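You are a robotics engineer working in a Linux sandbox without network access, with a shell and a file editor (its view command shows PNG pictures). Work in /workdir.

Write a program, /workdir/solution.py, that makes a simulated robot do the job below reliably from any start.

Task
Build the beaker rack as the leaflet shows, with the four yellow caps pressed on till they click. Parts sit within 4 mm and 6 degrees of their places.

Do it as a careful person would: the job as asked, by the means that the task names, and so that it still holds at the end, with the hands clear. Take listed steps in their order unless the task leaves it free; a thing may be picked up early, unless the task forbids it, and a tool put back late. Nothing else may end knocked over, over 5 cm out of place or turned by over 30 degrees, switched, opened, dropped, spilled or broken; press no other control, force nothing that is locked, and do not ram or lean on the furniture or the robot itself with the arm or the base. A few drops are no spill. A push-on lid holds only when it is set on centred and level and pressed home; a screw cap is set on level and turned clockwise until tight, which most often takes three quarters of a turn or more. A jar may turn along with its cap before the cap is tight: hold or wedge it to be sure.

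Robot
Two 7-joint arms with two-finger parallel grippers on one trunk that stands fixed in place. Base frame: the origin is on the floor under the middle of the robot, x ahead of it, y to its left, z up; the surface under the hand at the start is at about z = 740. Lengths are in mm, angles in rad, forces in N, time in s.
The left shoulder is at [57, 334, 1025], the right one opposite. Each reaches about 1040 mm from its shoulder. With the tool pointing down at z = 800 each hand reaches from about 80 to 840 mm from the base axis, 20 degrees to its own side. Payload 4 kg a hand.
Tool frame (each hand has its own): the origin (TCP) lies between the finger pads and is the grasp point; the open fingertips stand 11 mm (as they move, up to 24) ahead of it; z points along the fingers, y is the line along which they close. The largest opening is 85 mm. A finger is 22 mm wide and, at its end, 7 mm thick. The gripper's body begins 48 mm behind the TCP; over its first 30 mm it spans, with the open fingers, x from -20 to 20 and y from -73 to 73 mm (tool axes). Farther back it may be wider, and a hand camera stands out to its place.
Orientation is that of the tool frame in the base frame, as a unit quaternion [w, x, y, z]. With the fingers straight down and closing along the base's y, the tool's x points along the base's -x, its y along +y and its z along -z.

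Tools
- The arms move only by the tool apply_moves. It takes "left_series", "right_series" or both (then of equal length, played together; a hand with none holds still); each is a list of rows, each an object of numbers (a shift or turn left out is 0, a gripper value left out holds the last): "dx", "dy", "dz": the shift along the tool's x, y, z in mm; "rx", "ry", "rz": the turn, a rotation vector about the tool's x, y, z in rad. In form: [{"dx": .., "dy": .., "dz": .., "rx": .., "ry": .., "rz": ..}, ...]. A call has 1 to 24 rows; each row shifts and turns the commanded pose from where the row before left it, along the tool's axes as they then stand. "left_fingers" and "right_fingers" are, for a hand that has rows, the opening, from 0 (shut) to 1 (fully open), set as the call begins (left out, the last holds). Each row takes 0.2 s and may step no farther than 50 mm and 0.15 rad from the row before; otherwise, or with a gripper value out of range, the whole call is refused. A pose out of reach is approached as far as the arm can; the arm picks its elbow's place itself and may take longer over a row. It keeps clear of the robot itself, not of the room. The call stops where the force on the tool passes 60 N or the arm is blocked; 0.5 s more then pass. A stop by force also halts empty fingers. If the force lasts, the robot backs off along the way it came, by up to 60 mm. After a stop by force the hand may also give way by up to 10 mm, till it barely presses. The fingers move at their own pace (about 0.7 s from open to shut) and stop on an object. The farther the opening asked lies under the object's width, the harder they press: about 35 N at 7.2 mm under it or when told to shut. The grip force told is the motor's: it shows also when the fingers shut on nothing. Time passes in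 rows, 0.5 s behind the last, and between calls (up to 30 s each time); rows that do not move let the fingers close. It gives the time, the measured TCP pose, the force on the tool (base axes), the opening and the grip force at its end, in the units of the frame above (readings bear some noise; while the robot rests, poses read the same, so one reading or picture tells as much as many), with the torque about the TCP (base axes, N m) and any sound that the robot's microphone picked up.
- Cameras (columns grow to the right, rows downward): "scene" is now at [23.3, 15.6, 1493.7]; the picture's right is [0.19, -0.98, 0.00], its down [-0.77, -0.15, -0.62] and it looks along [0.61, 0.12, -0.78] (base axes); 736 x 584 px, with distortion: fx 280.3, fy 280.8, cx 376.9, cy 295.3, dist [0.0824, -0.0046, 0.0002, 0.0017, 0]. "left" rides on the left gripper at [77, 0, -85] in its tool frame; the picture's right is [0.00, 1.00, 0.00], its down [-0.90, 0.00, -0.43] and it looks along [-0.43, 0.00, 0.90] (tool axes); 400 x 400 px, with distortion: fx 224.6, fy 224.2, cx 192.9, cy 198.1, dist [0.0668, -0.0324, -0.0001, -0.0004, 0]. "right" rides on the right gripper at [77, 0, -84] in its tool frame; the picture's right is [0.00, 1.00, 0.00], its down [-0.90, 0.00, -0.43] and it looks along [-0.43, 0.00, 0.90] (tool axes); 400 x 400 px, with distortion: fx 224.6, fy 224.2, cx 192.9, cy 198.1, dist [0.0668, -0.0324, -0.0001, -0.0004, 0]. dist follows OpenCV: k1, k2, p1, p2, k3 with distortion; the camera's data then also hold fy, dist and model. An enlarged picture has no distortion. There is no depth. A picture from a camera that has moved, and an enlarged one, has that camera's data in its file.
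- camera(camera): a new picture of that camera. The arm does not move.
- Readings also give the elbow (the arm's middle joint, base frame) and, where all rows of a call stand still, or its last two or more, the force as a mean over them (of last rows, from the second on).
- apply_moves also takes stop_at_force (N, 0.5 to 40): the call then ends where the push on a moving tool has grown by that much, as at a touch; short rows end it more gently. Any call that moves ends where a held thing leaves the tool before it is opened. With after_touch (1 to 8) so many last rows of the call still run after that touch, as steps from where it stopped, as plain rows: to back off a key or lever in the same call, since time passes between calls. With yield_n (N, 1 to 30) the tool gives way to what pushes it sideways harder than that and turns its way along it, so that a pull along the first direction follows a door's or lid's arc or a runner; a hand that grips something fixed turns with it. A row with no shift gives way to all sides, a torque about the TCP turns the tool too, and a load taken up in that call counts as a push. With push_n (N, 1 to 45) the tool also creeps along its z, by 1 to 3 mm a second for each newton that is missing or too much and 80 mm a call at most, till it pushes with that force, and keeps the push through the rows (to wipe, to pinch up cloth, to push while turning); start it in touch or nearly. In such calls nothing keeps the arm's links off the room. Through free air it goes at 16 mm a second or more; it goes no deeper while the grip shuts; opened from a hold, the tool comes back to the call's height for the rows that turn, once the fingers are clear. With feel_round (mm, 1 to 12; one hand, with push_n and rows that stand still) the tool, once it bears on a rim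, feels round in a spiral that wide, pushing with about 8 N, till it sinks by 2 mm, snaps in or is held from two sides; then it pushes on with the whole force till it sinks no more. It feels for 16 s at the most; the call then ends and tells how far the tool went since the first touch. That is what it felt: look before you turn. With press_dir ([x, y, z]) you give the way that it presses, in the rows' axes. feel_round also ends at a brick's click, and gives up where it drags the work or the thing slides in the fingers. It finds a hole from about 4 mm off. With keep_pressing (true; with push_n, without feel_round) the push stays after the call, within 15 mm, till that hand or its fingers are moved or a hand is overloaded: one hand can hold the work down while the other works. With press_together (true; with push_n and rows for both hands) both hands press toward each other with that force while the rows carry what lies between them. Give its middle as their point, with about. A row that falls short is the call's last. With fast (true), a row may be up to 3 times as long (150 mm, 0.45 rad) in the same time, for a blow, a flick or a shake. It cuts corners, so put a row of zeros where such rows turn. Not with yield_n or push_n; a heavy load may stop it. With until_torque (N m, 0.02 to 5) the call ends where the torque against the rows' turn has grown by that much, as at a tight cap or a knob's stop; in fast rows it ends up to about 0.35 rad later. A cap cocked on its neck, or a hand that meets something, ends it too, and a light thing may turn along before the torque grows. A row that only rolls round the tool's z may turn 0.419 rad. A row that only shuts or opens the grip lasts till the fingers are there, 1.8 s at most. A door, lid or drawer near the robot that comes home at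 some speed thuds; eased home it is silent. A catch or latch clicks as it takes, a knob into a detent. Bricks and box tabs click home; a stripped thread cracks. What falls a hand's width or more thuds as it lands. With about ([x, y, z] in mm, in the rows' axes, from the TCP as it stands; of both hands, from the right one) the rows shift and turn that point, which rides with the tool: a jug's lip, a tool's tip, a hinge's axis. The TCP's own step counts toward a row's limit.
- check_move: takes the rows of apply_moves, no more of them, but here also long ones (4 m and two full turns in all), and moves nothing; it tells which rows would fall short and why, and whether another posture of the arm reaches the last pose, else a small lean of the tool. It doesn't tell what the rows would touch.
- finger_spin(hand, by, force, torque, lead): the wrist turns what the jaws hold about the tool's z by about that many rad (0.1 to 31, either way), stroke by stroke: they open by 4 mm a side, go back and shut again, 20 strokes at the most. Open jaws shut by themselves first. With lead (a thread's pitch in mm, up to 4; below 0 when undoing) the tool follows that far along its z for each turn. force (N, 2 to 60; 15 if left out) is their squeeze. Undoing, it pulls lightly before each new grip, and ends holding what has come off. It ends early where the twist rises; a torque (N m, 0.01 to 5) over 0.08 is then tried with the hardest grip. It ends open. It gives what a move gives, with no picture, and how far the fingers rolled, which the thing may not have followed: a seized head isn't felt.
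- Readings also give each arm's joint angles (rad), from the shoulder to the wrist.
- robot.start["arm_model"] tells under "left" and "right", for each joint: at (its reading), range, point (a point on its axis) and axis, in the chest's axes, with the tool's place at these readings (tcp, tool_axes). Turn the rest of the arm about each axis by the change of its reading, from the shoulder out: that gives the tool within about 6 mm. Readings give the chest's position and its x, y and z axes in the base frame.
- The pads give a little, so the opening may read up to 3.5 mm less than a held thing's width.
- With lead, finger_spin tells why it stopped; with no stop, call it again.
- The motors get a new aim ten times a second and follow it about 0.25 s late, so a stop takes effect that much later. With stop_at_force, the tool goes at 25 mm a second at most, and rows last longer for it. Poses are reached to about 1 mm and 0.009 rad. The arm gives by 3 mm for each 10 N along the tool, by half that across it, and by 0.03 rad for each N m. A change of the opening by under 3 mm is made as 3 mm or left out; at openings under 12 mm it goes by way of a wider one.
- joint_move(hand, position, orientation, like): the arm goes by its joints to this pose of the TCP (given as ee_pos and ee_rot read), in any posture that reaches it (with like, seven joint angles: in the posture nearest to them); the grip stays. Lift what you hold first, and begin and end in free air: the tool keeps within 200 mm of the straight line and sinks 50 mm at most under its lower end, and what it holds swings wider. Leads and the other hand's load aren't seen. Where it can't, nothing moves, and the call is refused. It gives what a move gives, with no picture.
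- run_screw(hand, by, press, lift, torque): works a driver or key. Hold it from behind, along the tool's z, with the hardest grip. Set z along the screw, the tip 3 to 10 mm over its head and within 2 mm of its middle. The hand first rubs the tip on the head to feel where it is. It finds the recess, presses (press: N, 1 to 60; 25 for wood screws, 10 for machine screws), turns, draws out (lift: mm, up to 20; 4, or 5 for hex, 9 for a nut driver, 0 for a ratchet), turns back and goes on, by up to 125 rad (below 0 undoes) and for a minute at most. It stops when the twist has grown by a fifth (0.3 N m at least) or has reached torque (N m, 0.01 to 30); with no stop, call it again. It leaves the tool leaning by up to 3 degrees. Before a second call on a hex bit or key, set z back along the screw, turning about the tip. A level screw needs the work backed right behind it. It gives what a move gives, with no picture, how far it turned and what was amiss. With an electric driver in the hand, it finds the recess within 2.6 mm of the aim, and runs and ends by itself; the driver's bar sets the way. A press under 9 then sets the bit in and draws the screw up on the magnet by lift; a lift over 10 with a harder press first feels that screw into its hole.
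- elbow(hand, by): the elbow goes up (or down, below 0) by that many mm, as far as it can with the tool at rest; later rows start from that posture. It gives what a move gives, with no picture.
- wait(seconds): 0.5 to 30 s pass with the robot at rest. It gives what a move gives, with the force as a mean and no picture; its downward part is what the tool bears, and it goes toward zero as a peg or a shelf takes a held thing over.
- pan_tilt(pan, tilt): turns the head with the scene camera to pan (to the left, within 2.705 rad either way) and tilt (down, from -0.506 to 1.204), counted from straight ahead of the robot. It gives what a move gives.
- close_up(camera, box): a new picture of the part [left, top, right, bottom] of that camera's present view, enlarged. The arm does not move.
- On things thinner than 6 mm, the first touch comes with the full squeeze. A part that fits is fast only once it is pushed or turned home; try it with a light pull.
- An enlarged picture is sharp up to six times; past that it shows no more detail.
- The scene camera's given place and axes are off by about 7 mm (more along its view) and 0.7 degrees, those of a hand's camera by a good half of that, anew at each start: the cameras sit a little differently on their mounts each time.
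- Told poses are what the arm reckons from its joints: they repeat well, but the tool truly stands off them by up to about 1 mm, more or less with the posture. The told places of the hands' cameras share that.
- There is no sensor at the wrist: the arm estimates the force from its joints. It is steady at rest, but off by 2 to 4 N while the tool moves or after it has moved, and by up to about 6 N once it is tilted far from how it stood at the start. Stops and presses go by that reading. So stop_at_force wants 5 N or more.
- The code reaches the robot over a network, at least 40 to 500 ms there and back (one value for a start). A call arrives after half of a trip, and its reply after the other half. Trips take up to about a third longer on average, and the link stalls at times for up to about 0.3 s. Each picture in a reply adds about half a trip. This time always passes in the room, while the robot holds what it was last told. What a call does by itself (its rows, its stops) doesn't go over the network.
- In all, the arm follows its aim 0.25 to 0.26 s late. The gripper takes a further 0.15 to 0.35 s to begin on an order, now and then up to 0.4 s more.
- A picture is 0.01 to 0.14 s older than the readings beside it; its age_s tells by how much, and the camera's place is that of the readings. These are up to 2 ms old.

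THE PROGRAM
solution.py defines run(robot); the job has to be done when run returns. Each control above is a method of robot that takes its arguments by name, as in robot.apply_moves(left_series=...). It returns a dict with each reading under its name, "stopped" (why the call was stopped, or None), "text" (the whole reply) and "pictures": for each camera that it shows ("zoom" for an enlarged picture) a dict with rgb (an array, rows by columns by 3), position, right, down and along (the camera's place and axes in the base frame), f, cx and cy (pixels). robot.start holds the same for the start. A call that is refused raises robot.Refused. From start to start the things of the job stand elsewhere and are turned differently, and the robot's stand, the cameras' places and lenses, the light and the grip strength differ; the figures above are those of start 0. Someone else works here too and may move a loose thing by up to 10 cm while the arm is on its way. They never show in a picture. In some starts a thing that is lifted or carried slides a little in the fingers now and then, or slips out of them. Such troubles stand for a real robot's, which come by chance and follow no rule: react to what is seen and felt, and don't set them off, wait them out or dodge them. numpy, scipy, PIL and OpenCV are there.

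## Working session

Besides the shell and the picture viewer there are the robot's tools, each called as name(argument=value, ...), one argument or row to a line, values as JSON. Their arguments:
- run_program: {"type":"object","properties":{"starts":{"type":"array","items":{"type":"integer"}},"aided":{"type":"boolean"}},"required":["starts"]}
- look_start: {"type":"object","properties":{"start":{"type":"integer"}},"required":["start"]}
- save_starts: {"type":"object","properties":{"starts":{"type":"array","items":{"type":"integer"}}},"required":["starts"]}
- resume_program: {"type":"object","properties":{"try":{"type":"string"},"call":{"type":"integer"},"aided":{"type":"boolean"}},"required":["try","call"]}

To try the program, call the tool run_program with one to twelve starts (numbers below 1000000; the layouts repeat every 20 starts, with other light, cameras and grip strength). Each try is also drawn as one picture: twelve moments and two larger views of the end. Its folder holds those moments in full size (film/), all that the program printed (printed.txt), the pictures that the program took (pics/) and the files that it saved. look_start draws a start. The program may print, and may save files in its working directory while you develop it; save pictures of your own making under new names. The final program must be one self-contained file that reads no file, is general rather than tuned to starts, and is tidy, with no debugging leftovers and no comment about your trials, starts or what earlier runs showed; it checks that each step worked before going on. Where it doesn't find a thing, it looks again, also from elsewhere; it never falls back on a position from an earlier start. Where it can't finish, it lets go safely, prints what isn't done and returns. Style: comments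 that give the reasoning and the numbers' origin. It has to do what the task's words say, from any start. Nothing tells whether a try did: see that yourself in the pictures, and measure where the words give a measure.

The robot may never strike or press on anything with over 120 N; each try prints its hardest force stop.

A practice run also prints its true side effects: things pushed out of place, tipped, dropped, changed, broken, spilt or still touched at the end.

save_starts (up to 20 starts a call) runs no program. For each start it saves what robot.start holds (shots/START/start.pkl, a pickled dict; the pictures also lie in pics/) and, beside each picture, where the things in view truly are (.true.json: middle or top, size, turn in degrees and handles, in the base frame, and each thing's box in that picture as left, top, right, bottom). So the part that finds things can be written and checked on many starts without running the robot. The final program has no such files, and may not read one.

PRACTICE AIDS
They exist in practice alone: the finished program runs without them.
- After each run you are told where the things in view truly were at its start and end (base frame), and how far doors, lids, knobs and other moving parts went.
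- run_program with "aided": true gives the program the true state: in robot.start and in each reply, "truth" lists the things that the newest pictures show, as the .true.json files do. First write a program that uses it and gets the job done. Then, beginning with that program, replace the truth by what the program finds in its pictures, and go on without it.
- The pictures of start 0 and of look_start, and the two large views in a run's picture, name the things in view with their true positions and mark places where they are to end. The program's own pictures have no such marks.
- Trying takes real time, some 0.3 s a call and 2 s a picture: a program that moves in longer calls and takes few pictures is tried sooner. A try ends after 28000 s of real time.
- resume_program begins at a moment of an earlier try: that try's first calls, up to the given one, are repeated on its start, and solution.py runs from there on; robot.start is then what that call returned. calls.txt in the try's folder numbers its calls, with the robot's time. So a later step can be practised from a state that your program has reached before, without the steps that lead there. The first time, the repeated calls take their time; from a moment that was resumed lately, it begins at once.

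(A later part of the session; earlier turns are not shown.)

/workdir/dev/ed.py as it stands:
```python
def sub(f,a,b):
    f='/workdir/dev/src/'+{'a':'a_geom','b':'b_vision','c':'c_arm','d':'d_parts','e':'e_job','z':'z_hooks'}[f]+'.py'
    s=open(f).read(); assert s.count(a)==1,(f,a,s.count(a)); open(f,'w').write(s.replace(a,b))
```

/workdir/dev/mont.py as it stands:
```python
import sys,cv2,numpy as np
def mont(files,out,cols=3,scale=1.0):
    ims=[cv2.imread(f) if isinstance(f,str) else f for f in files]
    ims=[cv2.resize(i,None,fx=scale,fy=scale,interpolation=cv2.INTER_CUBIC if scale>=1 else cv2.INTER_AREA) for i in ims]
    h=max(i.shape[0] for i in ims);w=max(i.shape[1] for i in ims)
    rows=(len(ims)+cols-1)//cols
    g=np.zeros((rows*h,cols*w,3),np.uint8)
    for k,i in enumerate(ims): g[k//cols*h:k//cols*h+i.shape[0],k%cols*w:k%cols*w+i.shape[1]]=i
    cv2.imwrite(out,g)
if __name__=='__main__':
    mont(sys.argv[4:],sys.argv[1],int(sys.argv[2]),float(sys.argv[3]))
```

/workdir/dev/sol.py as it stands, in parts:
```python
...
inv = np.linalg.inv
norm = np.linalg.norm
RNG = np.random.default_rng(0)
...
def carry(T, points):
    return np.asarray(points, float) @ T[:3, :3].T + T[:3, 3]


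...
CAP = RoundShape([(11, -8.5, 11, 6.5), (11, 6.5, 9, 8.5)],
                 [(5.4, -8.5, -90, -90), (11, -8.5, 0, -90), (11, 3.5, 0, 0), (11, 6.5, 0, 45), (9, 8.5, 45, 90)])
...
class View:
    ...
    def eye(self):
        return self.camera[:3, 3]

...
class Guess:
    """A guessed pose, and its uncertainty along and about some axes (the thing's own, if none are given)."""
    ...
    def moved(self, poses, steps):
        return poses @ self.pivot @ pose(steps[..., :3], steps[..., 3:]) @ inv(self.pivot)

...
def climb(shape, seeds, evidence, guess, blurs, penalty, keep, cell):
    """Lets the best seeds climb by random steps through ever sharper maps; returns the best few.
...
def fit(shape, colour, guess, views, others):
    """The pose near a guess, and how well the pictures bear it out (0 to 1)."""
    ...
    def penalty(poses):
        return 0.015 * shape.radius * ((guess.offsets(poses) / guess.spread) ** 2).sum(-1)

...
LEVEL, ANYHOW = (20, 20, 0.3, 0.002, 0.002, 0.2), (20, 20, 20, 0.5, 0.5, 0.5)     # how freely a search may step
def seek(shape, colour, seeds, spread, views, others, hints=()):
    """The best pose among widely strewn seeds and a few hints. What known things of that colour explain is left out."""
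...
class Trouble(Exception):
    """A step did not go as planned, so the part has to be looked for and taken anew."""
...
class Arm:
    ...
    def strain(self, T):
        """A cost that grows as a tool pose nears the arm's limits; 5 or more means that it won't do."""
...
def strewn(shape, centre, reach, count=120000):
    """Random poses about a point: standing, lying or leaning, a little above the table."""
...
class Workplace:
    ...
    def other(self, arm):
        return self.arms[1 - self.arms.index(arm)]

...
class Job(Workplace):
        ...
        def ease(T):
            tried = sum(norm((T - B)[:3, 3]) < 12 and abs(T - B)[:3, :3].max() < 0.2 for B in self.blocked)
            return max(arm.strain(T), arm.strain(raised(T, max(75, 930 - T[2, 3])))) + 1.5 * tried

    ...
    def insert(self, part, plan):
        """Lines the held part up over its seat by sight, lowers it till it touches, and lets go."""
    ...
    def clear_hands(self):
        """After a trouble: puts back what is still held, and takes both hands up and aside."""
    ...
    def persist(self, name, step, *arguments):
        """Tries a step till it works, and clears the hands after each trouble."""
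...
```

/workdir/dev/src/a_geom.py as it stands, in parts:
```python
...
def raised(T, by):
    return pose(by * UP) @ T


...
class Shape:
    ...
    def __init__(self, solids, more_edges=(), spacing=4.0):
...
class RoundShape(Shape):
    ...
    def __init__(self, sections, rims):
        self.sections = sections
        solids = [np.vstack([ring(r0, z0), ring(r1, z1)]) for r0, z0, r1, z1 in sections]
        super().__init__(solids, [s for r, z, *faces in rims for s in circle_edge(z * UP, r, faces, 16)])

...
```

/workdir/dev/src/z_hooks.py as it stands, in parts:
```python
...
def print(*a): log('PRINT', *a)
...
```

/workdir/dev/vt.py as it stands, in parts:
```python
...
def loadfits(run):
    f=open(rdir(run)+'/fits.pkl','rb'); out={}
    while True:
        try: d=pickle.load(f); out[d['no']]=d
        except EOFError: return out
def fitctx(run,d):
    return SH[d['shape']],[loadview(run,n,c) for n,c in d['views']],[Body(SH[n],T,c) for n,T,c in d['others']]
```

```bash
cd /workdir/dev; sed -n 1,250p src/e_job.py
```

```text
# -------------------------------------------------------------------------------------- the job

SEEN = 0.33     # a right fit has 0.45 or more of its edges borne out, a wrong one mostly under 0.25


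def on_table(T):
    return pose((*T[:2, 3], TABLE + 20), np.arctan2(T[1, 0], T[0, 0]) * UP)


def held_guess(where, hand):
    """A held part may have slid and turned between the pads, but hardly across them."""
    return Guess(where, (4, 1, 5, 0.015, 0.06, 0.012), hand)


def strewn_level(centre, reach, count=60000):
    """Random upright poses about a point, turned by up to 45 degrees."""
    return pose(centre + RNG.uniform(-1, 1, (count, 3)) * [*reach, 0], RNG.uniform(-0.8, 0.8, (count, 1)) * UP)


def strewn(shape, centre, reach, count=120000):
    """Random poses about a point: standing, lying or leaning, a little above the table."""
    tilt = np.where(RNG.random(count) < 0.5, RNG.choice([0, 0.5, 0.5, 1], count), RNG.random(count)) * np.pi
    slope = RNG.normal(0, 0.12, count)
    turn = Rotation.from_euler('ZYX', np.c_[RNG.uniform(-np.pi, np.pi, count), slope, tilt])
    poses = pose(centre + RNG.normal(0, reach / 2, (count, 3)), turn.as_rotvec())
    poses[:, 2, 3] = TABLE + RNG.exponential(22, count) - shape.lowest(poses) + poses[:, 2, 3]
    return poses


class Workplace:
    """The two arms, the three cameras, and what is known of the things on the table."""
    GAP = 20.0      # kept under a moving hand or part: a slide in the fingers may take up 15 mm of it

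    def __init__(self, robot):
        self.link = Link(robot)
        self.arms = [Arm(self.link, 'right'), Arm(self.link, 'left')]
        self.mounts = {camera: np.eye(4) for camera in ('scene', 'left', 'right')}
        self.gains = {camera: np.ones(3) for camera in self.mounts}
        self.base, self.leaflet, self.trays, self.fittings, self.parts = None, None, [], [], []
        self.held = {}      # for each hand that holds something: the part and its pose in the tool frame

    def other(self, arm):
        return self.arms[1 - self.arms.index(arm)]

    def things(self, but=None):
        return [body for body in [self.base, self.leaflet, *self.trays, *self.fittings, *self.parts] if body not in (but, None)]

    def safe_level(self, arm, poses, opening):
        """The least height of the TCP at which the hand and its load clear everything at all of these poses."""
        points = hand_shape(round(opening)).points[::4]
        part, in_hand = self.held.get(arm, (None, None))
        if part:
            points = np.vstack([points, carry(in_hand, part.shape.points)])
        height = height_map(self.things(but=part))
        return max(T[2, 3] + (height(carry(T, points)) - carry(T, points)[:, 2]).max() + self.GAP for T in poses)

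    def travel(self, arm, goal, opening=None):
        """Up, across and down, no higher than is needed."""
        part, in_hand = self.held.get(arm, (None, None))
        level = self.safe_level(arm, [arm.aim] + arm.between(arm.aim, goal, 25), arm.opening if opening is None else opening)
        stops = [raised(T, level - T[2, 3]) for T in (arm.aim, goal) if level > T[2, 3] + 1]
        try:
            arm.move(*stops, goal, goal, step=30 if part else 45, opening=opening)
        finally:
            if part:
                part.pose = arm.pose @ in_hand

    def stand_by(self, arm, *coming):
        """The idle hand waits on its own side with its camera on the rack; farther out if the other hand comes there."""
        T = arm.sighting(self.base.pose[:3, 3] + 40 * UP, arm.sign * np.pi / 2, -0.7, 450)
        if any(arm.sign * (each - self.base.pose)[1, 3] > 150 for each in (self.other(arm).aim, *coming)):
            T = pose((-150, 220 * arm.sign, 0)) @ T
        if abs(T - arm.aim).max() > 10:
            self.travel(arm, T, opening=85)

    def approach(self, arm, goal, opening=None):
        """Travels once the other hand is out of the way."""
        if self.base and self.other(arm) not in self.held:
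            self.stand_by(self.other(arm), goal)
        self.travel(arm, goal, opening)

    def look(self, arm, centre, radius):
        """A picture by a hand's camera (or the scene's, for None), enlarged to a ball about a point."""
        name = arm.side if arm else 'scene'
        lens = self.link.start['pictures'][name]
        camera = (arm.pose @ arm.lens if arm else camera_pose(lens)) @ self.mounts[name]
        x, y, depth = carry(inv(camera), centre)
        slope = np.array([x, y]) / depth
        middle = [lens['cx'], lens['cy']] + lens['f'] * slope * (1 + lens['dist'][0] * slope @ slope)
        size = np.array(lens['rgb'].shape[1::-1])
        half = size * np.clip(lens['f'] * radius / depth / size.min(), 1 / 12, 1 / 2)   # sharp up to six times
        middle = np.clip(middle, half, size - half)
        reply = self.link.call('close_up', camera=name, box=[int(round(v)) for v in (*(middle - half), *(middle + half))])
        return View(reply['pictures']['zoom'], self.mounts[name], self.gains[name], [b for a in self.arms for b in a.bodies])

    def look_from(self, arm, centre, radius, swing, pitch, distance):
        T = arm.vantage(centre, swing, pitch, distance)
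        self.approach(arm, raised(T, max(0, self.safe_level(arm, [T], 85) + 20 - T[2, 3])), opening=85)
        return self.look(arm, centre, radius)

    def find_base(self):
        """The base's rough pose, by the scene camera or, failing that, by the hands' cameras."""
        for arm, y in ((None, 0), (self.arms[0], -120), (self.arms[1], 120)):
            centre = np.array([500, y, TABLE])
            view = self.look_from(arm, centre, 420, 0, 0.7, 480) if arm else self.look(None, centre, 420)
            if arm:
                arm.unwind()
            where, quality = seek_base(view)
            if quality > SEEN:
                return where
        raise Trouble('the base was not found')

    def calibrate(self):
        """Works out how the cameras truly sit, from the base as seen from three sides by each hand."""
        rough = self.find_base()
        self.base, self.leaflet = Body(BASE, rough, 'beige'), Body(LEAFLET, pose((*rough[:2, 3], TABLE)))
        centre = rough[:3, 3] + 20 * UP
        views = {self.look(None, centre, 190): 'scene'}
        for arm in self.arms:
            for swing, pitch in ((-1.4, 0.35), (0, 0.7), (1.4, 0.35)):
                views[self.look_from(arm, centre, 200, swing * arm.sign, pitch, 340)] = arm.side
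            self.stand_by(arm)

        def unpack(x):
            return (pose((x[0], x[1], TABLE + 20), x[2] * UP),
                    {name: pose(m[:3], m[3:]) for name, m in zip(self.mounts, x[3:].reshape(3, 6))})

        def misfit(x, sights):
            base, mounts = unpack(x)
            for view, name in views.items():
                view.camera = view.told @ mounts[name]
            return np.concatenate([x[3:] / np.tile([5, 5, 8, 0.01, 0.01, 0.01], 3)]     # the mounts' stated errors
                                  + [(view.project(carry(base, marks)) - seen).ravel() for view, seen in sights.items()])

        def refit(view, near):
            axes = pose(near[:3, 3], six(view.camera)[3:])      # one picture tells least about the distance
            return fit(BASE, 'beige', Guess(near, (3, 3, 9, 0.015, 0.015, 0.01), axes), [view], [])

        # The later rounds put right a view in which the first has settled on the wrong edges.
        marks, x = box((-120, 120), (-120, 120), (-15, 20)), np.r_[six(rough)[[0, 1, 5]], np.zeros(18)]
        fits = {view: refit(view, seek_base(view)[0]) for view in views}
        for _ in range(4):
            sights = {view: view.project(carry(T, marks)) for view, (T, quality) in fits.items()
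                      if quality > SEEN and apart(BASE, T, rough) < 60}
            x = least_squares(misfit, x, args=(sights,), x_scale='jac', loss='soft_l1').x
            self.base.pose, self.mounts = unpack(x)
            fits = {view: refit(view, self.base.pose) for view in views}
            if all(quality > SEEN + 0.15 and apart(BASE, T, self.base.pose) < 4 for T, quality in fits.values()):
                break
        else:
            raise Trouble('the cameras disagree about the base')
        # The bars of the base's floor are its palest part; they serve as a colour card.
        floor = carry(self.base.pose, box(np.arange(-80, 80, 2), np.arange(-80, 80, 2), (-15,)))
        for name, view in dict(zip(views.values(), views)).items():
            self.gains[name] *= BASE_COLOUR / np.percentile(sample(view.rgb, view.project(floor)[None])[0], 85, axis=0)

    def survey(self):
        """Finds the two trays by the frame and the blue dividers, and lists the parts in the leaflet's order."""
        centre = self.base.pose[:3, 3] * [1, 1, 0] + TABLE * UP
        views = [self.look(None, centre, 420)]

        def find_level(shape, colour, height):
            for arm in (*self.arms, None):
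                where, quality = seek(shape, colour, strewn_level(centre + height * UP, (250, 550)), LEVEL, views, [self.base])
                if quality > SEEN:
                    return where
                if arm:
                    views.append(self.look_from(arm, centre + [0, 290 * arm.sign, 0], 300, 0, 0.6, 400))
                    self.stand_by(arm)
            raise Trouble(f'the {colour} parts were not found')

        frame, rows = find_level(FRAME, 'beige', 14), find_level(BLUE_TRIO, 'blue', 32) @ pose((0, -CLIP_ROWS[4], 0))
        self.trays = [Body(FRAME_TRAY, raised(frame, -14)), Body(DIVIDER_TRAY, raised(rows, -32))]
        self.fittings = [Body(shape, tray.pose, 'grey') for shape, tray in zip((COLLARS, CLIPS), self.trays)]
        # In the leaflet the blue dividers run away from the reader. The seats' heights over the base's
        # middle follow from its floor (5 mm) and the posts' shoulders.
        slots = (PITCH, 0, -PITCH)
        self.parts = (
            [Part(GREY_DIVIDER, rows @ pose((0, y, 0)), pose((x, 0, 13), np.pi / 2 * UP)) for y, x in zip(CLIP_ROWS[:3], slots)]
            + [Part(BLUE_DIVIDER, rows @ pose((0, y, 0)), pose((0, slot, 13))) for y, slot in zip(CLIP_ROWS[3:], slots)]
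            + [Part(CORNER_POST, frame @ pose((35, y, 38.5)), pose(c + 48.5 * UP)) for y, c in zip(TRAY_ROWS, CORNERS)]
            + [Part(TOP_FRAME, frame, pose(75 * UP))]
            + [Part(POST_CAP, frame @ pose((-35, y, -1.5)), pose(c + 94.5 * UP)) for y, c in zip(TRAY_ROWS, CORNERS)])

    def seat(self, part):
        return part.nearest(self.base.pose @ part.seat)

    def follow_base(self, views):
        """Updates where the base and the parts in it are: it is loose, and may have been pushed or moved."""
        rack = [part for part in self.parts if part.seated] + [self.base]
        others = self.things(but=self.base)
        where, quality = fit(BASE, 'beige', level_guess(self.base.pose, 5, 0.025), views, others)
        if quality < SEEN + 0.1:
            others = [body for body in others if body not in rack]
            views = [self.look(arm, self.base.pose[:3, 3], 300) for arm in (None, *self.arms)]
            found = seek(BASE, 'beige', strewn_level(self.base.pose[:3, 3], (120, 120)), LEVEL, views, others)
            where, quality = max((where, quality), found, key=lambda option: option[1])
            if quality < SEEN:
                raise Trouble('the base is out of sight')
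        shift = on_table(where) @ inv(self.base.pose)
        for body in rack:
            body.pose = shift @ body.pose

    def views_of_rack(self, arm, part):
        """Pictures of a part at the rack by all three cameras, brought to agree on where the base is.

        The arms know their places to a millimetre or so only, which is half of what the parts allow.
        Returns the views, and the correction that was needed for this arm's.
        """
        self.stand_by(self.other(arm))
        centre, radius = part.pose[:3, 3] - 20 * UP, max(part.shape.radius + 45, 100)
        views = [self.look(None, self.base.pose[:3, 3] + 40 * UP, 175)]
        views += [self.look(looker, centre, radius) for looker in (self.other(arm), arm)]
        self.follow_base(views)
        guess = Guess(self.base.pose, (1.5, 1.5, 1, 0.003, 0.003, 0.006))
        for view in views:
            seen, quality = fit(BASE, 'beige', guess, [view], self.things(but=self.base))
            correction = self.base.pose @ inv(seen) if quality > SEEN and apart(BASE, seen, guess.pose) < 4 else np.eye(4)
            view.camera = correction @ view.camera
        return views, correction

    def find(self, part):
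        """Looks for a part that may lie in any way: first near where it was last, then farther out."""
        others, last = self.things(but=part), part.pose[:3, 3]

        def search(point, reach, distance, sides, hints):
            centre, radius = np.r_[point[:2], TABLE + 30], reach + part.shape.radius
            arm = self.arms[int(centre[1] > self.base.pose[1, 3])]
            views = [self.look_from(arm, centre, radius, swing, pitch, distance) for swing, pitch in sides]
            self.stand_by(arm)
            views.append(self.look(None, centre, radius))
            seeds = strewn(part.shape, centre, reach)
            seeds = seeds[abs(seeds[:, 0, 3] - self.base.pose[0, 3]) < 270]     # from the table's edge to the leaflet
            T, _ = seek(part.shape, part.colour, seeds, ANYHOW, views, others, (self.seat(part), part.taken_from, *hints))
            # Upside down, each part has nearly the same outline; only a close fit tells the two apart.
            return max((fit(part.shape, part.colour, Guess(T @ flip, np.r_[2, 2, 4, 2 / part.shape.levers]), views, others)
                        for flip in (np.eye(4), part.shape.flip)), key=lambda option: option[1])

        for reach in (110, 220, 400):
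            T, quality = search(last, reach, 260 + reach / 2, ((-1.3, -0.1), (1.3, -0.1)), ())
            if quality > 0.6 * SEEN:
                T, quality = search(T[:3, 3], 40, 200 + part.shape.radius / 2, ((1.5, -0.35), (0, 0.6), (-1.5, -0.35)), (T,))
            if quality > SEEN:
                part.pose = T
                return
        raise Trouble('it was not found')


class Job(Workplace):
```

```bash
cd /workdir/dev; sed -n 251,490p src/e_job.py; cat src/z_hooks.py; cat t19.py; cat drop.py; cat build.sh
```

```text
    ATTEMPTS = 8

    def __init__(self, robot):
        super().__init__(robot)
        self.blocked = []       # tool poses that were tried in vain

    def best_pose(self, arm, poses, grasp, bodies, part=None):
        """The cheapest of these tool poses, for the arm's reach and the room about the fingers."""
        def ease(T):
            tried = sum(norm((T - B)[:3, 3]) < 12 and abs(T - B)[:3, :3].max() < 0.2 for B in self.blocked)
            return max(arm.strain(T), arm.strain(raised(T, max(75, 930 - T[2, 3])))) + 1.5 * tried

        best = (np.inf, None)
        for cost, T in sorted(((ease(T), T) for T in poses), key=lambda option: option[0]):
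            if cost >= min(best[0], 5):
                break
            gap = min(clearance(Body(hand_shape(grasp.opening), T), bodies + [part] * bool(part)),
                      clearance(Body(hand_shape(grasp.width), T), bodies))
            cost += 0.1 * max(0, 4 - gap) + (5 if gap < 0.3 else 0)
            if cost < best[0]:
                best = (cost, T)
        return best

    def plan(self, part, grasps, goals, arms):
        """The arm and grasp that suit both the part as it lies and one of these poses for it; None if none do."""
        best = Plan(5, None, None, None, None)
        options = [(g.cost + 0.003 * max(0, arm.sign * (self.base.pose - part.pose)[1, 3]), arm, g) for arm in arms for g in grasps]
        least = min(option[0] for option in options)
        goals = np.concatenate([goal @ part.symmetries for goal in goals])
        for cost, arm, g in sorted(((cost - least, arm, g) for cost, arm, g in options), key=lambda option: option[0]):
            if cost >= best.cost:
                break
            bodies = self.things(but=part)
            pick_cost, pick = self.best_pose(arm, part.pose @ part.symmetries @ g.pose, g,
                                             bodies + [giver.hand for giver in self.held], part)
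            if cost + pick_cost < best.cost:
                place_cost, place = self.best_pose(arm, goals @ g.pose, g, bodies)
                if cost + pick_cost + place_cost < best.cost:
                    best = Plan(cost + pick_cost + place_cost, arm, g, pick, place)
        return best if best.arm else None

    def take(self, part, plan):
        """Grips the part, after a last look from just above it, since it may have been moved meanwhile."""
        arm, giver = plan.arm, self.other(plan.arm)
        self.approach(arm, backed_off(plan.pick, 75), opening=plan.grasp.opening)
        views = [self.look(arm, part.pose[:3, 3], part.shape.radius + 40)]
        guess = level_guess(part.pose, 4, 0.025)
        if giver in self.held:
            views.append(self.look(giver, part.pose[:3, 3], part.shape.radius + 40))
            guess = held_guess(part.pose, giver.pose)
        where, quality = fit(part.shape, part.colour, guess, views, self.things(but=part))
        if quality < SEEN:
            raise Trouble('it is not where it was')
        pick, part.pose = where @ inv(part.pose) @ plan.pick, where
        arm.move(backed_off(pick, 40))
        if arm.move(pick, step=5, stop_at_force=10):
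            if norm((arm.pose - pick)[:3, 3]) > 4:
                self.blocked.append(pick)
                raise Trouble('something is in the way of the fingers')
            # The fingertips advance as they close, and must not dig into what they have touched.
            arm.move(backed_off(arm.pose, 0.5 + fingertip(plan.grasp.width) - fingertip(plan.grasp.opening)))
        arm.grip(0)
        if abs(arm.opening - plan.grasp.width) > min(3.5, plan.grasp.width / 2):
            self.blocked.append(pick)
            raise Trouble('the fingers missed it')
        self.held[arm] = (part, inv(pick) @ part.pose)
        if self.held.pop(giver, None):
            giver.grip(85)
            giver.move(giver.aim @ pose(-70 * UP))
            self.stand_by(giver)
        else:
            part.taken_from = part.pose
            arm.move(backed_off(arm.aim, 20), step=10)

    def let_go(self, arm, opening):
        self.held.pop(arm, None)
        arm.grip(opening)
        arm.move(backed_off(arm.aim, 20), backed_off(arm.aim, 70), step=20)

    def set_down(self, arm, place):
        """Lowers the held part towards a tool pose till it touches, and lets go."""
        part, in_hand = self.held[arm]
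        self.approach(arm, raised(place, 40))
        arm.move(raised(place, -5), step=3, stop_at_force=8)
        part.pose = arm.pose @ in_hand
        self.let_go(arm, min(85, arm.opening + 12))

    def insert(self, part, plan):
        """Lines the held part up over its seat by sight, lowers it till it touches, and lets go."""
        arm, above = plan.arm, part.kind.lead_in + self.GAP
        self.approach(arm, raised(plan.place, above))
        forces = [8, 10, 14]        # the force reading wanders by 4 N; a harder push would only shove the base
        for _ in range(7):
            views, correction = self.views_of_rack(arm, part)
            guess = held_guess(correction @ arm.pose @ self.held[arm][1], correction @ arm.pose)
            where, quality = fit(part.shape, part.colour, guess, views, self.things(but=part))
            if quality < SEEN:
                raise Trouble('it is not seen in the hand')
            part.pose, self.held[arm] = where, (part, inv(correction @ arm.pose) @ where)
            seat = self.seat(part)
            hover = raised(seat, above) @ inv(where) @ arm.aim
            if apart(part.shape, where, raised(seat, above)) > 5:
                self.travel(arm, hover)     # a large correction is checked by another look
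                continue
            floor = (seat @ inv(where) @ arm.pose)[2, 3]
            arm.move(hover, raised(hover, 6 - self.GAP), step=10)
            arm.move(raised(hover, -above - 4), step=3, stop_at_force=forces.pop(0))
            if arm.pose[2, 3] - floor < 2.5:
                part.pose = seat
                self.let_go(arm, plan.grasp.opening)
                return
            arm.move(hover, hover, step=15)
            if not forces:
                break
        raise Trouble('it does not go in')

    def check(self, arm, part):
        """Looks whether the part sits; the task allows 4 mm."""
        views, _ = self.views_of_rack(arm, part)
        guess = Guess(self.seat(part), np.r_[2, 2, 3, 1.5 / part.shape.levers])
        part.pose, quality = fit(part.shape, part.colour, guess, views, self.things(but=part))
        if quality < SEEN or apart(part.shape, part.pose, guess.pose) > 3.5:
            raise Trouble('it does not sit')
        part.known = part.seated = True

    def click(self, cap):
        """Presses a cap home with the shut fingertips: between the pads it would slide before it clicks."""
        top = cap.pose[:3, 3] + 8.5 * UP
        options = [(arm, tool(top, arm.bearing(top), pitch) @ pose((7 * (pitch > 0), 0, -fingertip(0))))
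                   for arm in self.arms for pitch in (0, 0.15, 0.3, 0.45)]
        arm, press = min(options, key=lambda o: o[0].strain(raised(o[1], 30)) + 3 * norm(o[1][:2, 2])
                         + norm(o[0].aim[:3, 3] - top) / 1000)
        for depth, force in ((17, 30), (25, 40), (33, 40)):     # the arm gives by 3 mm or more for each 10 N
            if 'snap' in self.link.heard:
                return
            self.approach(arm, raised(press, 40), opening=0)
            arm.move(raised(press, 6), step=15)
            arm.move(raised(press, -depth), step=1.5, stop_at_force=force)
            arm.move(raised(press, 40), step=15)
        if 'snap' not in self.link.heard:
            raise Trouble('it does not click')

    def hand_over(self, part):
        """A divider that lies flat is taken by its edges and held out, at 45 degrees, to the other hand."""
        plans = [self.plan(part, EDGE_GRASPS, [pose((450, y, 890), yaw * UP) @ pose(turn=(arm.sign * np.pi / 4, 0, 0))
                                               for y in (-80, 0, 80) for yaw in (-0.3, 0, 0.3)], [arm]) for arm in self.arms]
        if any(plans):
            plan = min(filter(None, plans), key=lambda option: option.cost)
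            self.take(part, plan)
            self.travel(plan.arm, plan.place)
            plan = self.plan(part, FACE_GRASPS, [self.seat(part)], [self.other(plan.arm)])
            if not plan:
                raise Trouble('the other hand cannot take it')
            return plan

    def lay_aside(self, part):
        """A part that no grasp takes straight to its seat is first stood on its tray, or else laid there."""
        tray = min(self.trays, key=lambda each: norm((each.pose - part.pose)[:3, 3]))
        lying = [tray.pose @ pose((0, 0, 4 + part.shape.corners[:, 0].max()), (roll, 0, 0)) for roll in (np.pi / 2, -np.pi / 2)]
        for goals in [[part.on_tray]] + [lying] * part.shape.is_round:
            plan = self.plan(part, part.kind.grasps, goals, self.arms)
            if plan:
                self.take(part, plan)
                self.set_down(plan.arm, plan.place)
                return
        raise Trouble('there is no way to take it')

    def install(self, part):
        """Brings a part from wherever it is into its seat."""
        for _ in range(4):      # a part on its head is laid down, stood up and only then set in
            part.seated = False
            if not part.known:
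                self.find(part)
            part.known = False      # till it is seen in its seat
            arm = self.arms[0]
            if apart(part.shape, part.pose, self.seat(part)) > 3:
                plan = self.plan(part, part.kind.grasps, [self.seat(part)], self.arms)
                if not plan and part.kind.grasps is FACE_GRASPS:
                    plan = self.hand_over(part)
                if not plan:
                    self.lay_aside(part)
                    continue
                arm, self.link.heard = plan.arm, ''
                self.take(part, plan)
                self.insert(part, plan)
            self.check(arm, part)
            if part.kind is POST_CAP:
                self.click(part)
            return
        raise Trouble('it does not come to lie well')

    def clear_hands(self):
        """After a trouble: puts back what is still held, and takes both hands up and aside."""
        for arm in sorted(self.arms, key=lambda each: each in self.held):
            with suppress(Trouble):
                if arm in self.held:
                    arm.grip(0)
                    part, in_hand = self.held[arm]
                    if arm.opening > 2:
                        places = np.concatenate([T @ part.symmetries @ inv(in_hand) for T in (part.on_tray, part.taken_from)])
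                        self.set_down(arm, min(places, key=arm.strain))
            with suppress(Trouble):
                if arm in self.held or arm.aim[2, 3] < 900:
                    self.let_go(arm, min(85, arm.opening + 12))
            with suppress(Trouble):
                if arm.aim[2, 3] < 960:     # a move by the joints may sink 50 mm, and the rack is 863 high
                    arm.move(raised(arm.aim, 960 - arm.aim[2, 3]))
            with suppress(Trouble):
                arm.unwind()

    def persist(self, name, step, *arguments):
        """Tries a step till it works, and clears the hands after each trouble."""
        for _ in range(self.ATTEMPTS):
            try:
                step(*arguments)
                return True
            except Trouble as trouble:
                print(f'{name}: {trouble}')
                self.clear_hands()
        return False

    def build(self):
        self.clear_hands()
        if not (self.persist('base', self.calibrate) and self.persist('trays', self.survey)):
            print('Not done: the kit was not found, so nothing is built.')
            return
        for number, part in enumerate(self.parts):
            if not self.persist(part.kind.name, self.install, part):
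                print('Not done:', ', '.join(left.kind.name for left in self.parts[number:]))
                return
        self.clear_hands()
        print('The rack is built.')


def run(robot):
    Job(robot).build()


# ======================================================================== development hooks
import pickle, time, traceback, builtins, os
np.set_printoptions(suppress=True, precision=1, linewidth=200)
STATE = dict(n=0, t=0, truth=None, t0=time.time(), fits=0)
def log(*a): open('log.txt', 'a').write('%6.1f %5.0f ' % (STATE['t'], time.time() - STATE['t0']) + ' '.join(map(str, a)) + '\n')
def print(*a): log('PRINT', *a)
NAMES = {id(BASE): 'BASE', id(FRAME): 'FRAME', id(GREY): 'GREY', id(BLUE): 'BLUE', id(POST): 'POST', id(CAP): 'CAP', id(BLUE_TRIO): 'BLUE_TRIO',
         id(LEAFLET): 'LEAFLET', id(FRAME_TRAY): 'FRAME_TRAY', id(DIVIDER_TRAY): 'DIVIDER_TRAY', id(CLIPS): 'CLIPS', id(COLLARS): 'COLLARS'}
TN = dict(BASE='rack base', FRAME='top frame', GREY='lower divider', BLUE='upper divider', POST='corner post', CAP='post cap', BLUE_TRIO='upper divider')
def desc(T): s = six(T); return '%.1f %.1f %.1f | %.1f %.1f %.1f' % (*s[:3], *np.degrees(s[3:]))
def versus(name, T):
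    c = [x for x in STATE['truth'] or [] if x['name'] == TN[name]]
    if not c: return ''
    x = min(c, key=lambda x: norm(T[:3, 3] - x['centre']))
    return 'ERR %s yaw %.1f tilt %.1f/%s' % (T[:3, 3] - x['centre'], wrap(np.degrees(np.arctan2(T[1, 0], T[0, 0])) - x['yaw'], 0, 90) * (name not in 'POST CAP'), np.degrees(np.arccos(np.clip(T[2, 2], -1, 1))), x['tilt'])
class Spy:
    def __init__(s, r): s.r = r; s.start = r.start; s.Refused = r.Refused; STATE['truth'] = r.start.get('truth')
    def __getattr__(s, name):
        def call(**kw):
            o = getattr(s.r, name)(**kw); STATE['n'] += 1; STATE['t'] = o.get('time_s', STATE['t'])
            if o.get('truth'): STATE['truth'] = o['truth']
            extra = {k: str(v)[:90] for k, v in o.items() if k not in s.start and k != 'truth' and 'allow' not in k and 'mean' not in k and name != 'close_up' and 'stopped' not in k}
            if name != 'close_up' and (o['stopped'] or extra or 'stop_at_force' in kw):
                side = 'left' if 'left_series' in kw or kw.get('hand') == 'left' else 'right'
                log('  call', STATE['n'], side, o.get(side + '_ee_pos'), 'F', o.get(side + '_force'), o.get(side + '_opening'), (o['stopped'] or '')[:80], extra or '')
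            for side in ('left', 'right'):
                if side + '_series' in kw: open('joints.txt', 'a').write('%d %s %s %s\n' % (STATE['n'], side, ' '.join('%.2f' % x for x in o[side + '_joint angles']), o[side + '_ee_pos']))
            return o
        return call
_vinit = View.__init__
def vinit(self, picture, mount, gains, bodies):
    _vinit(self, picture, mount, gains, bodies); self.no = STATE['n']
    d = {k: v for k, v in picture.items() if k != 'rgb'}; d['png'] = cv2.imencode('.png', picture['rgb'])[1]
    d['gains'] = gains.copy(); d['limbs'] = [b.pose for b in bodies if b.shape is LIMB]; d['hands'] = [(a.pose, round(a.opening)) for a in STATE['job'].arms]; d['mount'] = mount; d['truth'] = STATE['truth']
    pickle.dump(d, open('v%03d.pkl' % self.no, 'wb'))
View.__init__ = vinit
def record(kind, shape, views, others, args, res, t):
    name = NAMES[id(shape)]; STATE['fits'] += 1
    pickle.dump(dict(no=STATE['fits'], kind=kind, shape=name, views=[(v.no, v.camera) for v in views], others=[(NAMES[id(b.shape)], b.pose, b.colour) for b in others],
                     args=args, res=res, truth=STATE['truth'], where=traceback.extract_stack()[-3].name), open('fits.pkl', 'ab'))
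    log(' #%d' % STATE['fits'], kind, name, [v.no for v in views], 'q %.2f' % res[1], desc(res[0]), versus(name, res[0]), '%.1fs' % (time.time() - t))
_fit, _seek, _seek_base = fit, seek, seek_base
def fit(shape, colour, guess, views, others):
    t = time.time(); r = _fit(shape, colour, guess, views, others); record('fit', shape, views, others, (colour, guess.pose, guess.spread, guess.pose @ guess.pivot), r, t); return r
def seek(shape, colour, seeds, spread, views, others, hints=()):
    t = time.time(); r = _seek(shape, colour, seeds, spread, views, others, hints); record('seek', shape, views, others, (colour, seeds[:, :3, 3].mean(0), seeds[:, 0, 3].std(), spread, hints), r, t); return r
def seek_base(view):
    t = time.time(); r = _seek_base(view); record('seek_base', BASE, [view], [], (), r, t); return r
def traced(name):
    f = getattr(Job, name)
    def g(self, *a, **k):
        t = time.time(); part = next((x for x in a if isinstance(x, Part)), None)
        if name != 'plan': log(name.upper(), part and part.kind.name, part and self.parts.index(part), 'call', STATE['n'])
        r = f(self, *a, **k)
        if name == 'plan': log('PLAN', r and ('%.2f' % r.cost, r.arm.side, r.grasp[1:3], 'pick', r.pick[:3, 3], 'yaw %.0f' % np.degrees(r.arm.yaw(r.pick)), (100 * r.pick[:3, 2]).round(), 'place yaw %.0f' % np.degrees(r.arm.yaw(r.place)), (100 * r.place[:3, 2]).round()), '%.1fs' % (time.time() - t))
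        if name == 'calibrate': log('MOUNTS', {k: desc(v) for k, v in self.mounts.items()}, [(100 * g).round() for g in self.gains.values()], versus('BASE', self.base.pose))
        return r
    setattr(Job, name, g)
for _n in ('calibrate', 'plan', 'take', 'insert', 'check', 'find', 'click', 'hand_over', 'lay_aside', 'set_down', 'clear_hands'):
    if hasattr(Job, _n): traced(_n)
_jinit = Job.__init__
def jinit(self, robot): STATE['job'] = self; _jinit(self, robot)
Job.__init__ = jinit
_run = run
def run(robot):
    try: _run(Spy(robot))
    except Exception: log(traceback.format_exc()); builtins.print(traceback.format_exc()[-120:])
    log('END calls', STATE['n'])
    for x in STATE['truth'] or []: log('  ', x['name'], x['centre'], x['yaw'], x['tilt'])
from vt import *
class L: start=pickle.load(open('/workdir/shots/0/start.pkl','rb'))
a=Arm(L,'left')
for k in range(5):
    A=pose(RNG.normal(size=3)*100,[*RNG.normal(size=2)*.5,0])@tool((0,0,0),RNG.uniform(-2,2)); B=pose(RNG.normal(size=3)*100,[*RNG.normal(size=2)*.5,0])@tool((0,0,0),RNG.uniform(-2,2))
    P=[A]+a.between(A,B,40); print(abs(P[-1]-B).max(),max(norm(six(inv(p)@q)[3:]) for p,q in zip(P,P[1:])))
for run in ('017_start14','017_start18'):
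    F=loadfits(run)
    for k,d in F.items():
        if d['kind']=='seek' and d['shape']=='CAP':
            sh,vs,ot=fitctx(run,d); T,q=seek(CAP,'yellow',strewn(CAP,d['args'][1],2*d['args'][2],40000),ANYHOW,vs,ot)
            r=[fit(CAP,'yellow',Guess(T@f,np.r_[2,2,4,2/CAP.levers]),vs,ot) for f in (np.eye(4),CAP.flip)]
            c=min((x for x in d['truth'] if x['name']=='post cap'),key=lambda x:norm(T[:3,3]-x['centre']))
            print(k,len(vs),c['tilt'],[(round(float(q),2),int(np.degrees(np.arccos(T[2,2]))),T[:3,2].round(1).tolist(),round(float(norm(T[:3,3]-c['centre'])),1)) for T,q in r])

# staged drops
_move = Arm.move
DROP = dict(rng=None, n={})
def move(self, *goals, step=40.0, opening=None, **options):
    job = STATE['job']
    if self in job.held and step == 30 and traceback.extract_stack()[-4].name == 'insert':
        part = job.held[self][0]; k = job.parts.index(part)
        if DROP['rng'] is None: DROP['rng'] = np.random.default_rng(int(job.base.pose[0, 3] * 7 + job.base.pose[1, 3]) + SEED)
        if k in WHICH and DROP['n'].get(k, 0) < 1 and DROP['rng'].random() < CHANCE:
            DROP['n'][k] = 1
            path = [self.aim]
            for goal in goals: path += self.between(path[-1], goal, step)
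            cut = int(DROP['rng'].uniform(0.3, 0.9) * len(path))
            _move(self, *path[1:cut], step=31)
            _move(self, *path[cut:cut + 6], step=31, opening=self.opening + 8)
            log('STAGED DROP', k, cut, len(path), path[cut][:3, 3])
            raise Trouble('staged drop')
    return _move(self, *goals, step=step, opening=opening, **options)
Arm.move = move
_find = Job.find
def find(self, part):
    try: return _find(self, part)
    finally:
        c = [x for x in STATE['truth'] if x['name'] == TN[NAMES[id(part.shape)]]]
        log('FOUND', desc(part.pose), versus(NAMES[id(part.shape)], part.pose))
Job.find = find
_persist = Job.persist
def persist(self, *a):
    if not _persist(self, *a): log('GAVE UP', a[0])
    return True
Job.persist = persist
Job.ATTEMPTS = 5
#!/bin/bash
# build.sh [extra hook files]: dev build with logging
cd /workdir/dev; cat src/[a-y]_*.py > sol.py; cat sol.py src/z_hooks.py "$@" > ../solution.py; python -c "
import sys; sys.path.insert(0,'/workdir'); import solution"; rm -rf /workdir/__pycache__
```

```bash
cd /workdir/dev; cat vt.py | head -60; for r in ../runs/017_*; do echo $r $(grep -c " seek " $r/log.txt) $(grep " seek " $r/log.txt | awk '{print $5}' | sort | uniq -c | tr '\n' ' '); done
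```

```text
"""helpers for offline tests"""
import sys,pickle,glob,time,json
import numpy as np,cv2
np.set_printoptions(suppress=True,precision=2,linewidth=200)
src=''.join(open(f).read() for f in sorted(glob.glob('/workdir/dev/src/[a-y]_*.py')))
open('/workdir/dev/sol.py','w').write(src)
sys.path.insert(0,'/workdir/dev')
from sol import *
from mont import mont
def oldview(f,mount=np.eye(4),opening=85):
    p=pickle.load(open(f,'rb')); b=[]
    if 'tp' in p:
        T=np.eye(4);T[:3,:3]=p['tR'];T[:3,3]=p['tp']; b=[Body(hand_shape(opening),T)]
    v=View(p,mount,1,b); v.raw=p['rgb']; return v
def draw(v,items,others=(),k=2,crop=None,hand=False):
    im=cv2.resize(np.ascontiguousarray(v.raw[:,:,::-1]),None,fx=k,fy=k,interpolation=cv2.INTER_CUBIC)
    im=(255*(im/255.)**0.8).astype(np.uint8); al=[]
    for sh,T,col in items:
        i=v.visible(sh,T,others); uv=v.project(carry(v.posed(sh,T),sh.points[i]))
        for u in (uv+0.5)*k-0.5: cv2.circle(im,tuple(int(x) for x in np.round(u*16)),12,col,-1,cv2.LINE_AA,4)
        al.append((v.project(carry(T,sh.corners))+0.5)*k)
    if hand:
        for b in v.robot_bodies:
            for s in b.shape.solids:
                P=carry(b.pose,s); P=P[(P-v.eye)@v.camera[:3,2]>5]
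                if len(P)>2: cv2.polylines(im,[cv2.convexHull(((v.project(P)+0.5)*k).astype(np.int32))],True,(0,255,0),1)
    if crop:
        a=np.vstack(al); lo=np.clip(a.min(0)-crop,0,np.array(im.shape[1::-1])-20).astype(int); hi=np.maximum(a.max(0)+crop,lo+20).astype(int); im=im[lo[1]:hi[1],lo[0]:hi[0]]
    return im
RED=(0,0,255);GRN=(0,255,0);MAG=(255,0,255)
def desc(T): s=six(T); return '%7.1f %7.1f %6.1f | %6.2f %6.2f %7.2f'%(*s[:3],*np.degrees(s[3:]))
SH=dict(BASE=BASE,FRAME=FRAME,GREY=GREY,BLUE=BLUE,POST=POST,CAP=CAP,BLUE_TRIO=BLUE_TRIO,LEAFLET=LEAFLET,FRAME_TRAY=FRAME_TRAY,DIVIDER_TRAY=DIVIDER_TRAY,CLIPS=CLIPS,COLLARS=COLLARS)
def rdir(run): return glob.glob('/workdir/runs/%s*'%run)[0] if not run.startswith('/') else run
def loadview(run,no,camera=None,mount=None):
    p=pickle.load(open('%s/v%03d.pkl'%(rdir(run),no),'rb')); p['rgb']=cv2.imdecode(p['png'],cv2.IMREAD_COLOR)
    v=View(p,p['mount'] if mount is None else mount,p.get('gains',1),[Body(hand_shape(o),T) for T,o in p['hands']]+[Body(LIMB,T) for T in p.get('limbs',[])]); v.raw=p['rgb']; v.truth=p['truth']; v.no=no; v.p=p
    if camera is not None: v.camera=camera
    return v
def loadfits(run):
    f=open(rdir(run)+'/fits.pkl','rb'); out={}
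    while True:
        try: d=pickle.load(f); out[d['no']]=d
        except EOFError: return out
def fitctx(run,d):
    return SH[d['shape']],[loadview(run,n,c) for n,c in d['views']],[Body(SH[n],T,c) for n,T,c in d['others']]
../runs/017_start12 2 1 BLUE_TRIO 1 FRAME
../runs/017_start13 0
../runs/017_start14 20 1 BLUE_TRIO 18 CAP 1 FRAME
../runs/017_start16 2 1 BLUE_TRIO 1 FRAME
../runs/017_start18 19 1 BLUE_TRIO 17 CAP 1 FRAME
../runs/017_start19 2 1 BLUE_TRIO 1 FRAME
../runs/017_start3 2 1 BLUE_TRIO 1 FRAME
../runs/017_start5 2 1 BLUE_TRIO 1 FRAME
../runs/017_start9 14 2 BLUE 1 BLUE_TRIO 6 CAP 1 FRAME 4 GREY
```

```bash
cd /workdir/dev; cat > t20.py <<'E'
from vt import *
import sol
def climb2(shape, seeds, evidence, guess, blurs, penalty, keep, cell):
    def score(poses):
        return np.concatenate([sum(e.score(chunk) for e in evidence) - penalty(chunk)
                               for chunk in np.array_split(poses, len(poses) // 500 + 1)])
    squares = (carry(inv(guess.pivot), shape.points) ** 2).mean(0)
    levers = np.r_[1, 1, 1, np.sqrt(squares.sum() - squares)]
    poses = seeds
    for blur in blurs:
        if cell==2 and blur>BM*shape.radius: continue
        for e in evidence:
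            e.blur(blur)
        scores = score(poses)
        order = np.argsort(-scores)
        key=np.c_[poses[order, :3, 3] / (cell * blur), poses[order,:3,2]*OW]
        best = order[np.sort(np.unique(key.round(), axis=0, return_index=True)[1])[:keep]]
        poses, scores = poses[best], scores[best]
        stride = np.minimum(0.7 * blur / levers, 0.5 * guess.spread)
        for _ in range(6):
            size = (10 * len(poses), 6)
            trials = guess.moved(np.repeat(poses, 10, axis=0), RNG.normal(size=size) * stride * (RNG.random(size) < 0.6))
            gains = score(trials).reshape(-1, 10)
            better = gains.max(1) > scores
            poses[better] = trials[10 * np.arange(len(poses)) + gains.argmax(1)][better]
            scores = np.maximum(scores, gains.max(1))
        keep = max(keep // 2, 4)
    return poses[np.argsort(-scores)]
sol.climb=climb2
cases=[]
for run in ('017_start14','017_start18','017_start9'):
    F=loadfits(run)
    for k,d in F.items():
        if d['kind']=='seek' and d['shape']=='CAP' and len(d['views'])==4: cases.append((run,k,d))
for BM,OW in ((9,0),(0.5,1),(0.25,1),(0.25,0)):
    out=[];t=time.time()
    for run,k,d in cases:
        sh,vs,ot=fitctx(run,d); T,q=seek(CAP,'yellow',strewn(CAP,d['args'][1],2*d['args'][2],40000),ANYHOW,vs,ot)
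        T,q=max([fit(CAP,'yellow',Guess(T@f,np.r_[2,2,4,2/CAP.levers]),vs,ot) for f in (np.eye(4),CAP.flip)],key=lambda o:o[1])
        c=min((x for x in d['truth'] if x['name']=='post cap'),key=lambda x:norm(T[:3,3]-x['centre']))
        out.append('%s/%d:%.2f'%(c['tilt'],np.degrees(np.arccos(T[2,2])),q))
    print(BM,OW,'%.0fs'%(time.time()-t),' '.join(out))
E
timeout 560 python t20.py
```

```text
9 0 39s 0/0:0.75 0/0:0.70 86/11:0.26 86/84:0.28 86/174:0.29 86/8:0.28 86/87:0.54 86/87:0.51 86/86:0.58 0/0:0.65 90/164:0.28 90/168:0.28 180/179:0.62 90/90:0.55 90/85:0.52 90/85:0.55 180/179:0.64 180/178:0.50 86/90:0.48 86/82:0.55
0.5 1 39s 0/0:0.75 0/0:0.70 86/85:0.69 86/85:0.73 86/85:0.73 86/86:0.51 86/86:0.54 86/86:0.50 86/86:0.58 0/0:0.65 90/94:0.45 90/90:0.46 180/179:0.61 90/90:0.55 90/85:0.52 90/85:0.55 180/179:0.63 180/177:0.50 86/90:0.48 86/83:0.56
0.25 1 38s 0/0:0.75 0/0:0.71 86/85:0.69 86/85:0.73 86/85:0.73 86/86:0.51 86/87:0.54 86/87:0.52 86/86:0.58 0/0:0.65 90/93:0.45 90/93:0.44 180/179:0.62 90/90:0.56 90/85:0.52 90/85:0.55 180/179:0.64 180/177:0.51 86/90:0.48 86/83:0.55
0.25 0 41s 0/0:0.75 0/0:0.71 86/85:0.69 86/85:0.72 86/85:0.73 86/86:0.51 86/87:0.55 86/86:0.50 86/86:0.58 0/0:0.65 90/93:0.45 90/94:0.45 180/179:0.62 90/90:0.55 90/85:0.52 90/85:0.55 180/179:0.64 180/177:0.50 86/90:0.48 86/82:0.55
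```

```bash
cd /workdir/dev; cat > /tmp/e1.py <<'E'
import sys; sys.path.insert(0,'/workdir/dev')
from ed import sub
sub('b',"""    Only one seed is kept in each cube of `cell` times the blur, so that one decoy can't take all places.
""","""    Of seeds that stand alike within `cell` times the blur only one is kept, so that one decoy can't take all places.
""")
sub('b',"""        best = order[np.sort(np.unique((poses[order, :3, 3] / (cell * blur)).round(), axis=0, return_index=True)[1])[:keep]]
""","""        cells = np.c_[poses[order, :3, 3] / (cell * blur), poses[order, :3, 2]].round()
        best = order[np.sort(np.unique(cells, axis=0, return_index=True)[1])[:keep]]
""")
sub('b',"""    found = climb(shape, seeds, evidence, Guess(seeds[0], spread), (10, 6, 3, 1.5), sunk, 240, 2)
""","""    blurs = [blur for blur in (10, 6, 3, 1.5) if blur < shape.radius / 2]
    found = climb(shape, seeds, evidence, Guess(seeds[0], spread), blurs, sunk, 240, 2)
""")
sub('c',"""        self.aim = self.pose
        self.lens =""","""        self.aim = self.pose
        self.failed = []        # tool poses that were tried in vain
        self.lens =""")
sub('c',"""        return 0.05 * twist + sum(5 * max(0, (value - easy) / (most - easy)) ** 2 for value, easy, most in limits)
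""","""        tries = sum(norm((T - bad)[:2, 3]) < 15 and abs(T - bad)[:3, :3].max() < 0.2 for bad in self.failed)
        return 0.05 * twist + 1.5 * tries + sum(5 * max(0, (x - easy) / (most - easy)) ** 2 for x, easy, most in limits)
""")
sub('c',"""                self.aim = self.pose
                if short or 'stop_at_force' not in options or 'left the tool' in stopped:
                    raise Trouble(stopped or 'out of reach')
                return True
""","""                self.aim = self.pose
                if stopped and 'left the tool' in stopped:
                    raise Trouble('it has slipped out')
                if short or 'stop_at_force' not in options:
                    self.failed.append(goals[-1])
                    raise Trouble(stopped or 'out of reach')
                return True
""")
sub('e',"""    def __init__(self, robot):
        super().__init__(robot)
        self.blocked = []       # tool poses that were tried in vain

""","")
sub('e',"""        def ease(T):
            tried = sum(norm((T - B)[:3, 3]) < 12 and abs(T - B)[:3, :3].max() < 0.2 for B in self.blocked)
            return max(arm.strain(T), arm.strain(raised(T, max(75, 930 - T[2, 3])))) + 1.5 * tried
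""","""        def ease(T):
            return max(arm.strain(T), arm.strain(raised(T, max(75, 930 - T[2, 3]))))    # also at the height of travel
""")
sub('e',"""                self.blocked.append(pick)
                raise Trouble('something""","""                arm.failed.append(pick)
                raise Trouble('something""")
sub('e',"""            self.blocked.append(pick)
            raise Trouble('the fingers""","""            arm.failed.append(pick)
            raise Trouble('the fingers""")
sub('e',"""        for number, part in enumerate(self.parts):
            if not self.persist(part.kind.name, self.install, part):
                print('Not done:', ', '.join(left.kind.name for left in self.parts[number:]))
                return
        self.clear_hands()
        print('The rack is built.')
""","""        left_out = []
        for part in self.parts:
            # No step of the leaflet is begun while an earlier one is unfinished.
            if any(other.kind is not part.kind for other in left_out) or not self.persist(part.kind.name, self.install, part):
                left_out.append(part)
        self.clear_hands()
        print('Not done: ' + ', '.join(part.kind.name for part in left_out) if left_out else 'The rack is built.')
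""")
E
python /tmp/e1.py; ./build.sh; grep -n "CAP" ../runs/017_start3/log.txt | tail -12 | cut -c1-170; cat rs.py; cat lg.sh
```

```text
221: 340.4   386  #151 fit CAP [214] q 0.80 535.7 363.0 751.2 | 0.0 -0.2 -4.4 ERR [ 0.7  0.  -0.8] yaw -0.0 tilt 0.2/0 0.0s
228: 351.7   401  #156 fit CAP [220, 221, 222] q 0.50 680.7 -107.3 887.2 | 0.0 -0.4 -4.5 ERR [ 0.7  0.7 -0.8] yaw -0.0 tilt 0.4/0 0.1s
235: 359.9   413  #161 fit CAP [227, 228, 229] q 0.77 680.1 -107.6 855.8 | 0.5 -0.2 -7.0 ERR [-0.9  0.4  0.8] yaw -0.0 tilt 0.5/0 0.1s
240: 390.4   437  #162 fit CAP [238] q 0.80 532.1 319.1 751.2 | 0.0 -0.2 -4.4 ERR [ 0.1  0.1 -0.8] yaw -0.0 tilt 0.2/0 0.0s
247: 401.1   453  #167 fit CAP [244, 245, 246] q 0.70 464.0 -104.1 889.4 | 0.4 0.9 -19.5 ERR [-1.   0.9  1.4] yaw -0.0 tilt 0.9/1 0.1s
254: 409.4   465  #172 fit CAP [251, 252, 253] q 0.72 465.2 -105.3 855.6 | -0.0 0.2 -21.1 ERR [-0.8  0.7  0.6] yaw -0.0 tilt 0.2/0 0.1s
259: 423.4   481  #173 fit CAP [259] q 0.80 528.7 275.2 751.2 | 0.0 -0.2 -4.4 ERR [-0.3  0.2 -0.8] yaw -0.0 tilt 0.2/0 0.0s
266: 432.8   494  #178 fit CAP [265, 266, 267] q 0.65 683.3 109.1 889.3 | 0.1 -0.3 -4.2 ERR [-0.7  0.1  1.3] yaw -0.0 tilt 0.3/1 0.1s
273: 440.9   507  #183 fit CAP [272, 273, 274] q 0.69 683.1 108.6 855.8 | 0.6 -0.8 -2.4 ERR [ 0.1 -0.4  0.8] yaw -0.0 tilt 1.0/0 0.1s
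278: 454.6   523  #184 fit CAP [280] q 0.81 525.2 231.3 751.1 | 0.0 -0.2 -4.4 ERR [-0.8  0.3 -0.9] yaw -0.0 tilt 0.2/0 0.0s
285: 463.6   534  #189 fit CAP [286, 287, 288] q 0.78 468.5 110.7 887.6 | 0.5 1.1 -19.3 ERR [0.5 0.7 0.6] yaw 0.0 tilt 1.2/0 0.1s
292: 471.9   545  #194 fit CAP [293, 294, 295] q 0.75 467.5 111.0 855.4 | -0.5 -0.2 -20.3 ERR [-0.5 -0.   0.4] yaw -0.0 tilt 0.5/0 0.1s
"""rs.py run : summary of a batch"""
import sys,glob,re,numpy as np
for d in sorted(sum([glob.glob('/workdir/runs/%s_start*'%r) for r in sys.argv[1:]],[])):
    L=open(d+'/log.txt').read().split('\n'); q={}
    for l in L:
        m=re.search(r'#\d+ fit (\w+) \[([\d, ]+)\] q ([\d.]+)',l)
        if m: q.setdefault(m[1][:2]+str(m[2].count(',')+1),[]).append(float(m[3]))
    j=np.array([[float(x) for x in l.split()[2:9]] for l in open(d+'/joints.txt')])
    print(d[14:],[l[:7]+l[17:] for l in L if ' END ' in l],' '.join('%s %.2f'%(k,min(v)) for k,v in sorted(q.items())),'J',abs(j).max(0)[[0,2,4,6]].round(1))
    for l in L:
        if 'PRINT' in l or 'Error' in l: print('     ',l[:150])
#!/bin/bash
# lg.sh dir from-pattern lines
sed -n "/$2/,\$p" /workdir/runs/$1/log.txt | grep -v "fit BASE" | sed 's/stopped in row/SR/; s/(.* hand): the force.*//; s/array//g; s/  */ /g; s/ [0-9.]*s$//; s/ hand out of reach, approached as far as the arm can//' | cut -d' ' -f3- | cut -c1-${4:-150} | head -${3:-40}
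```

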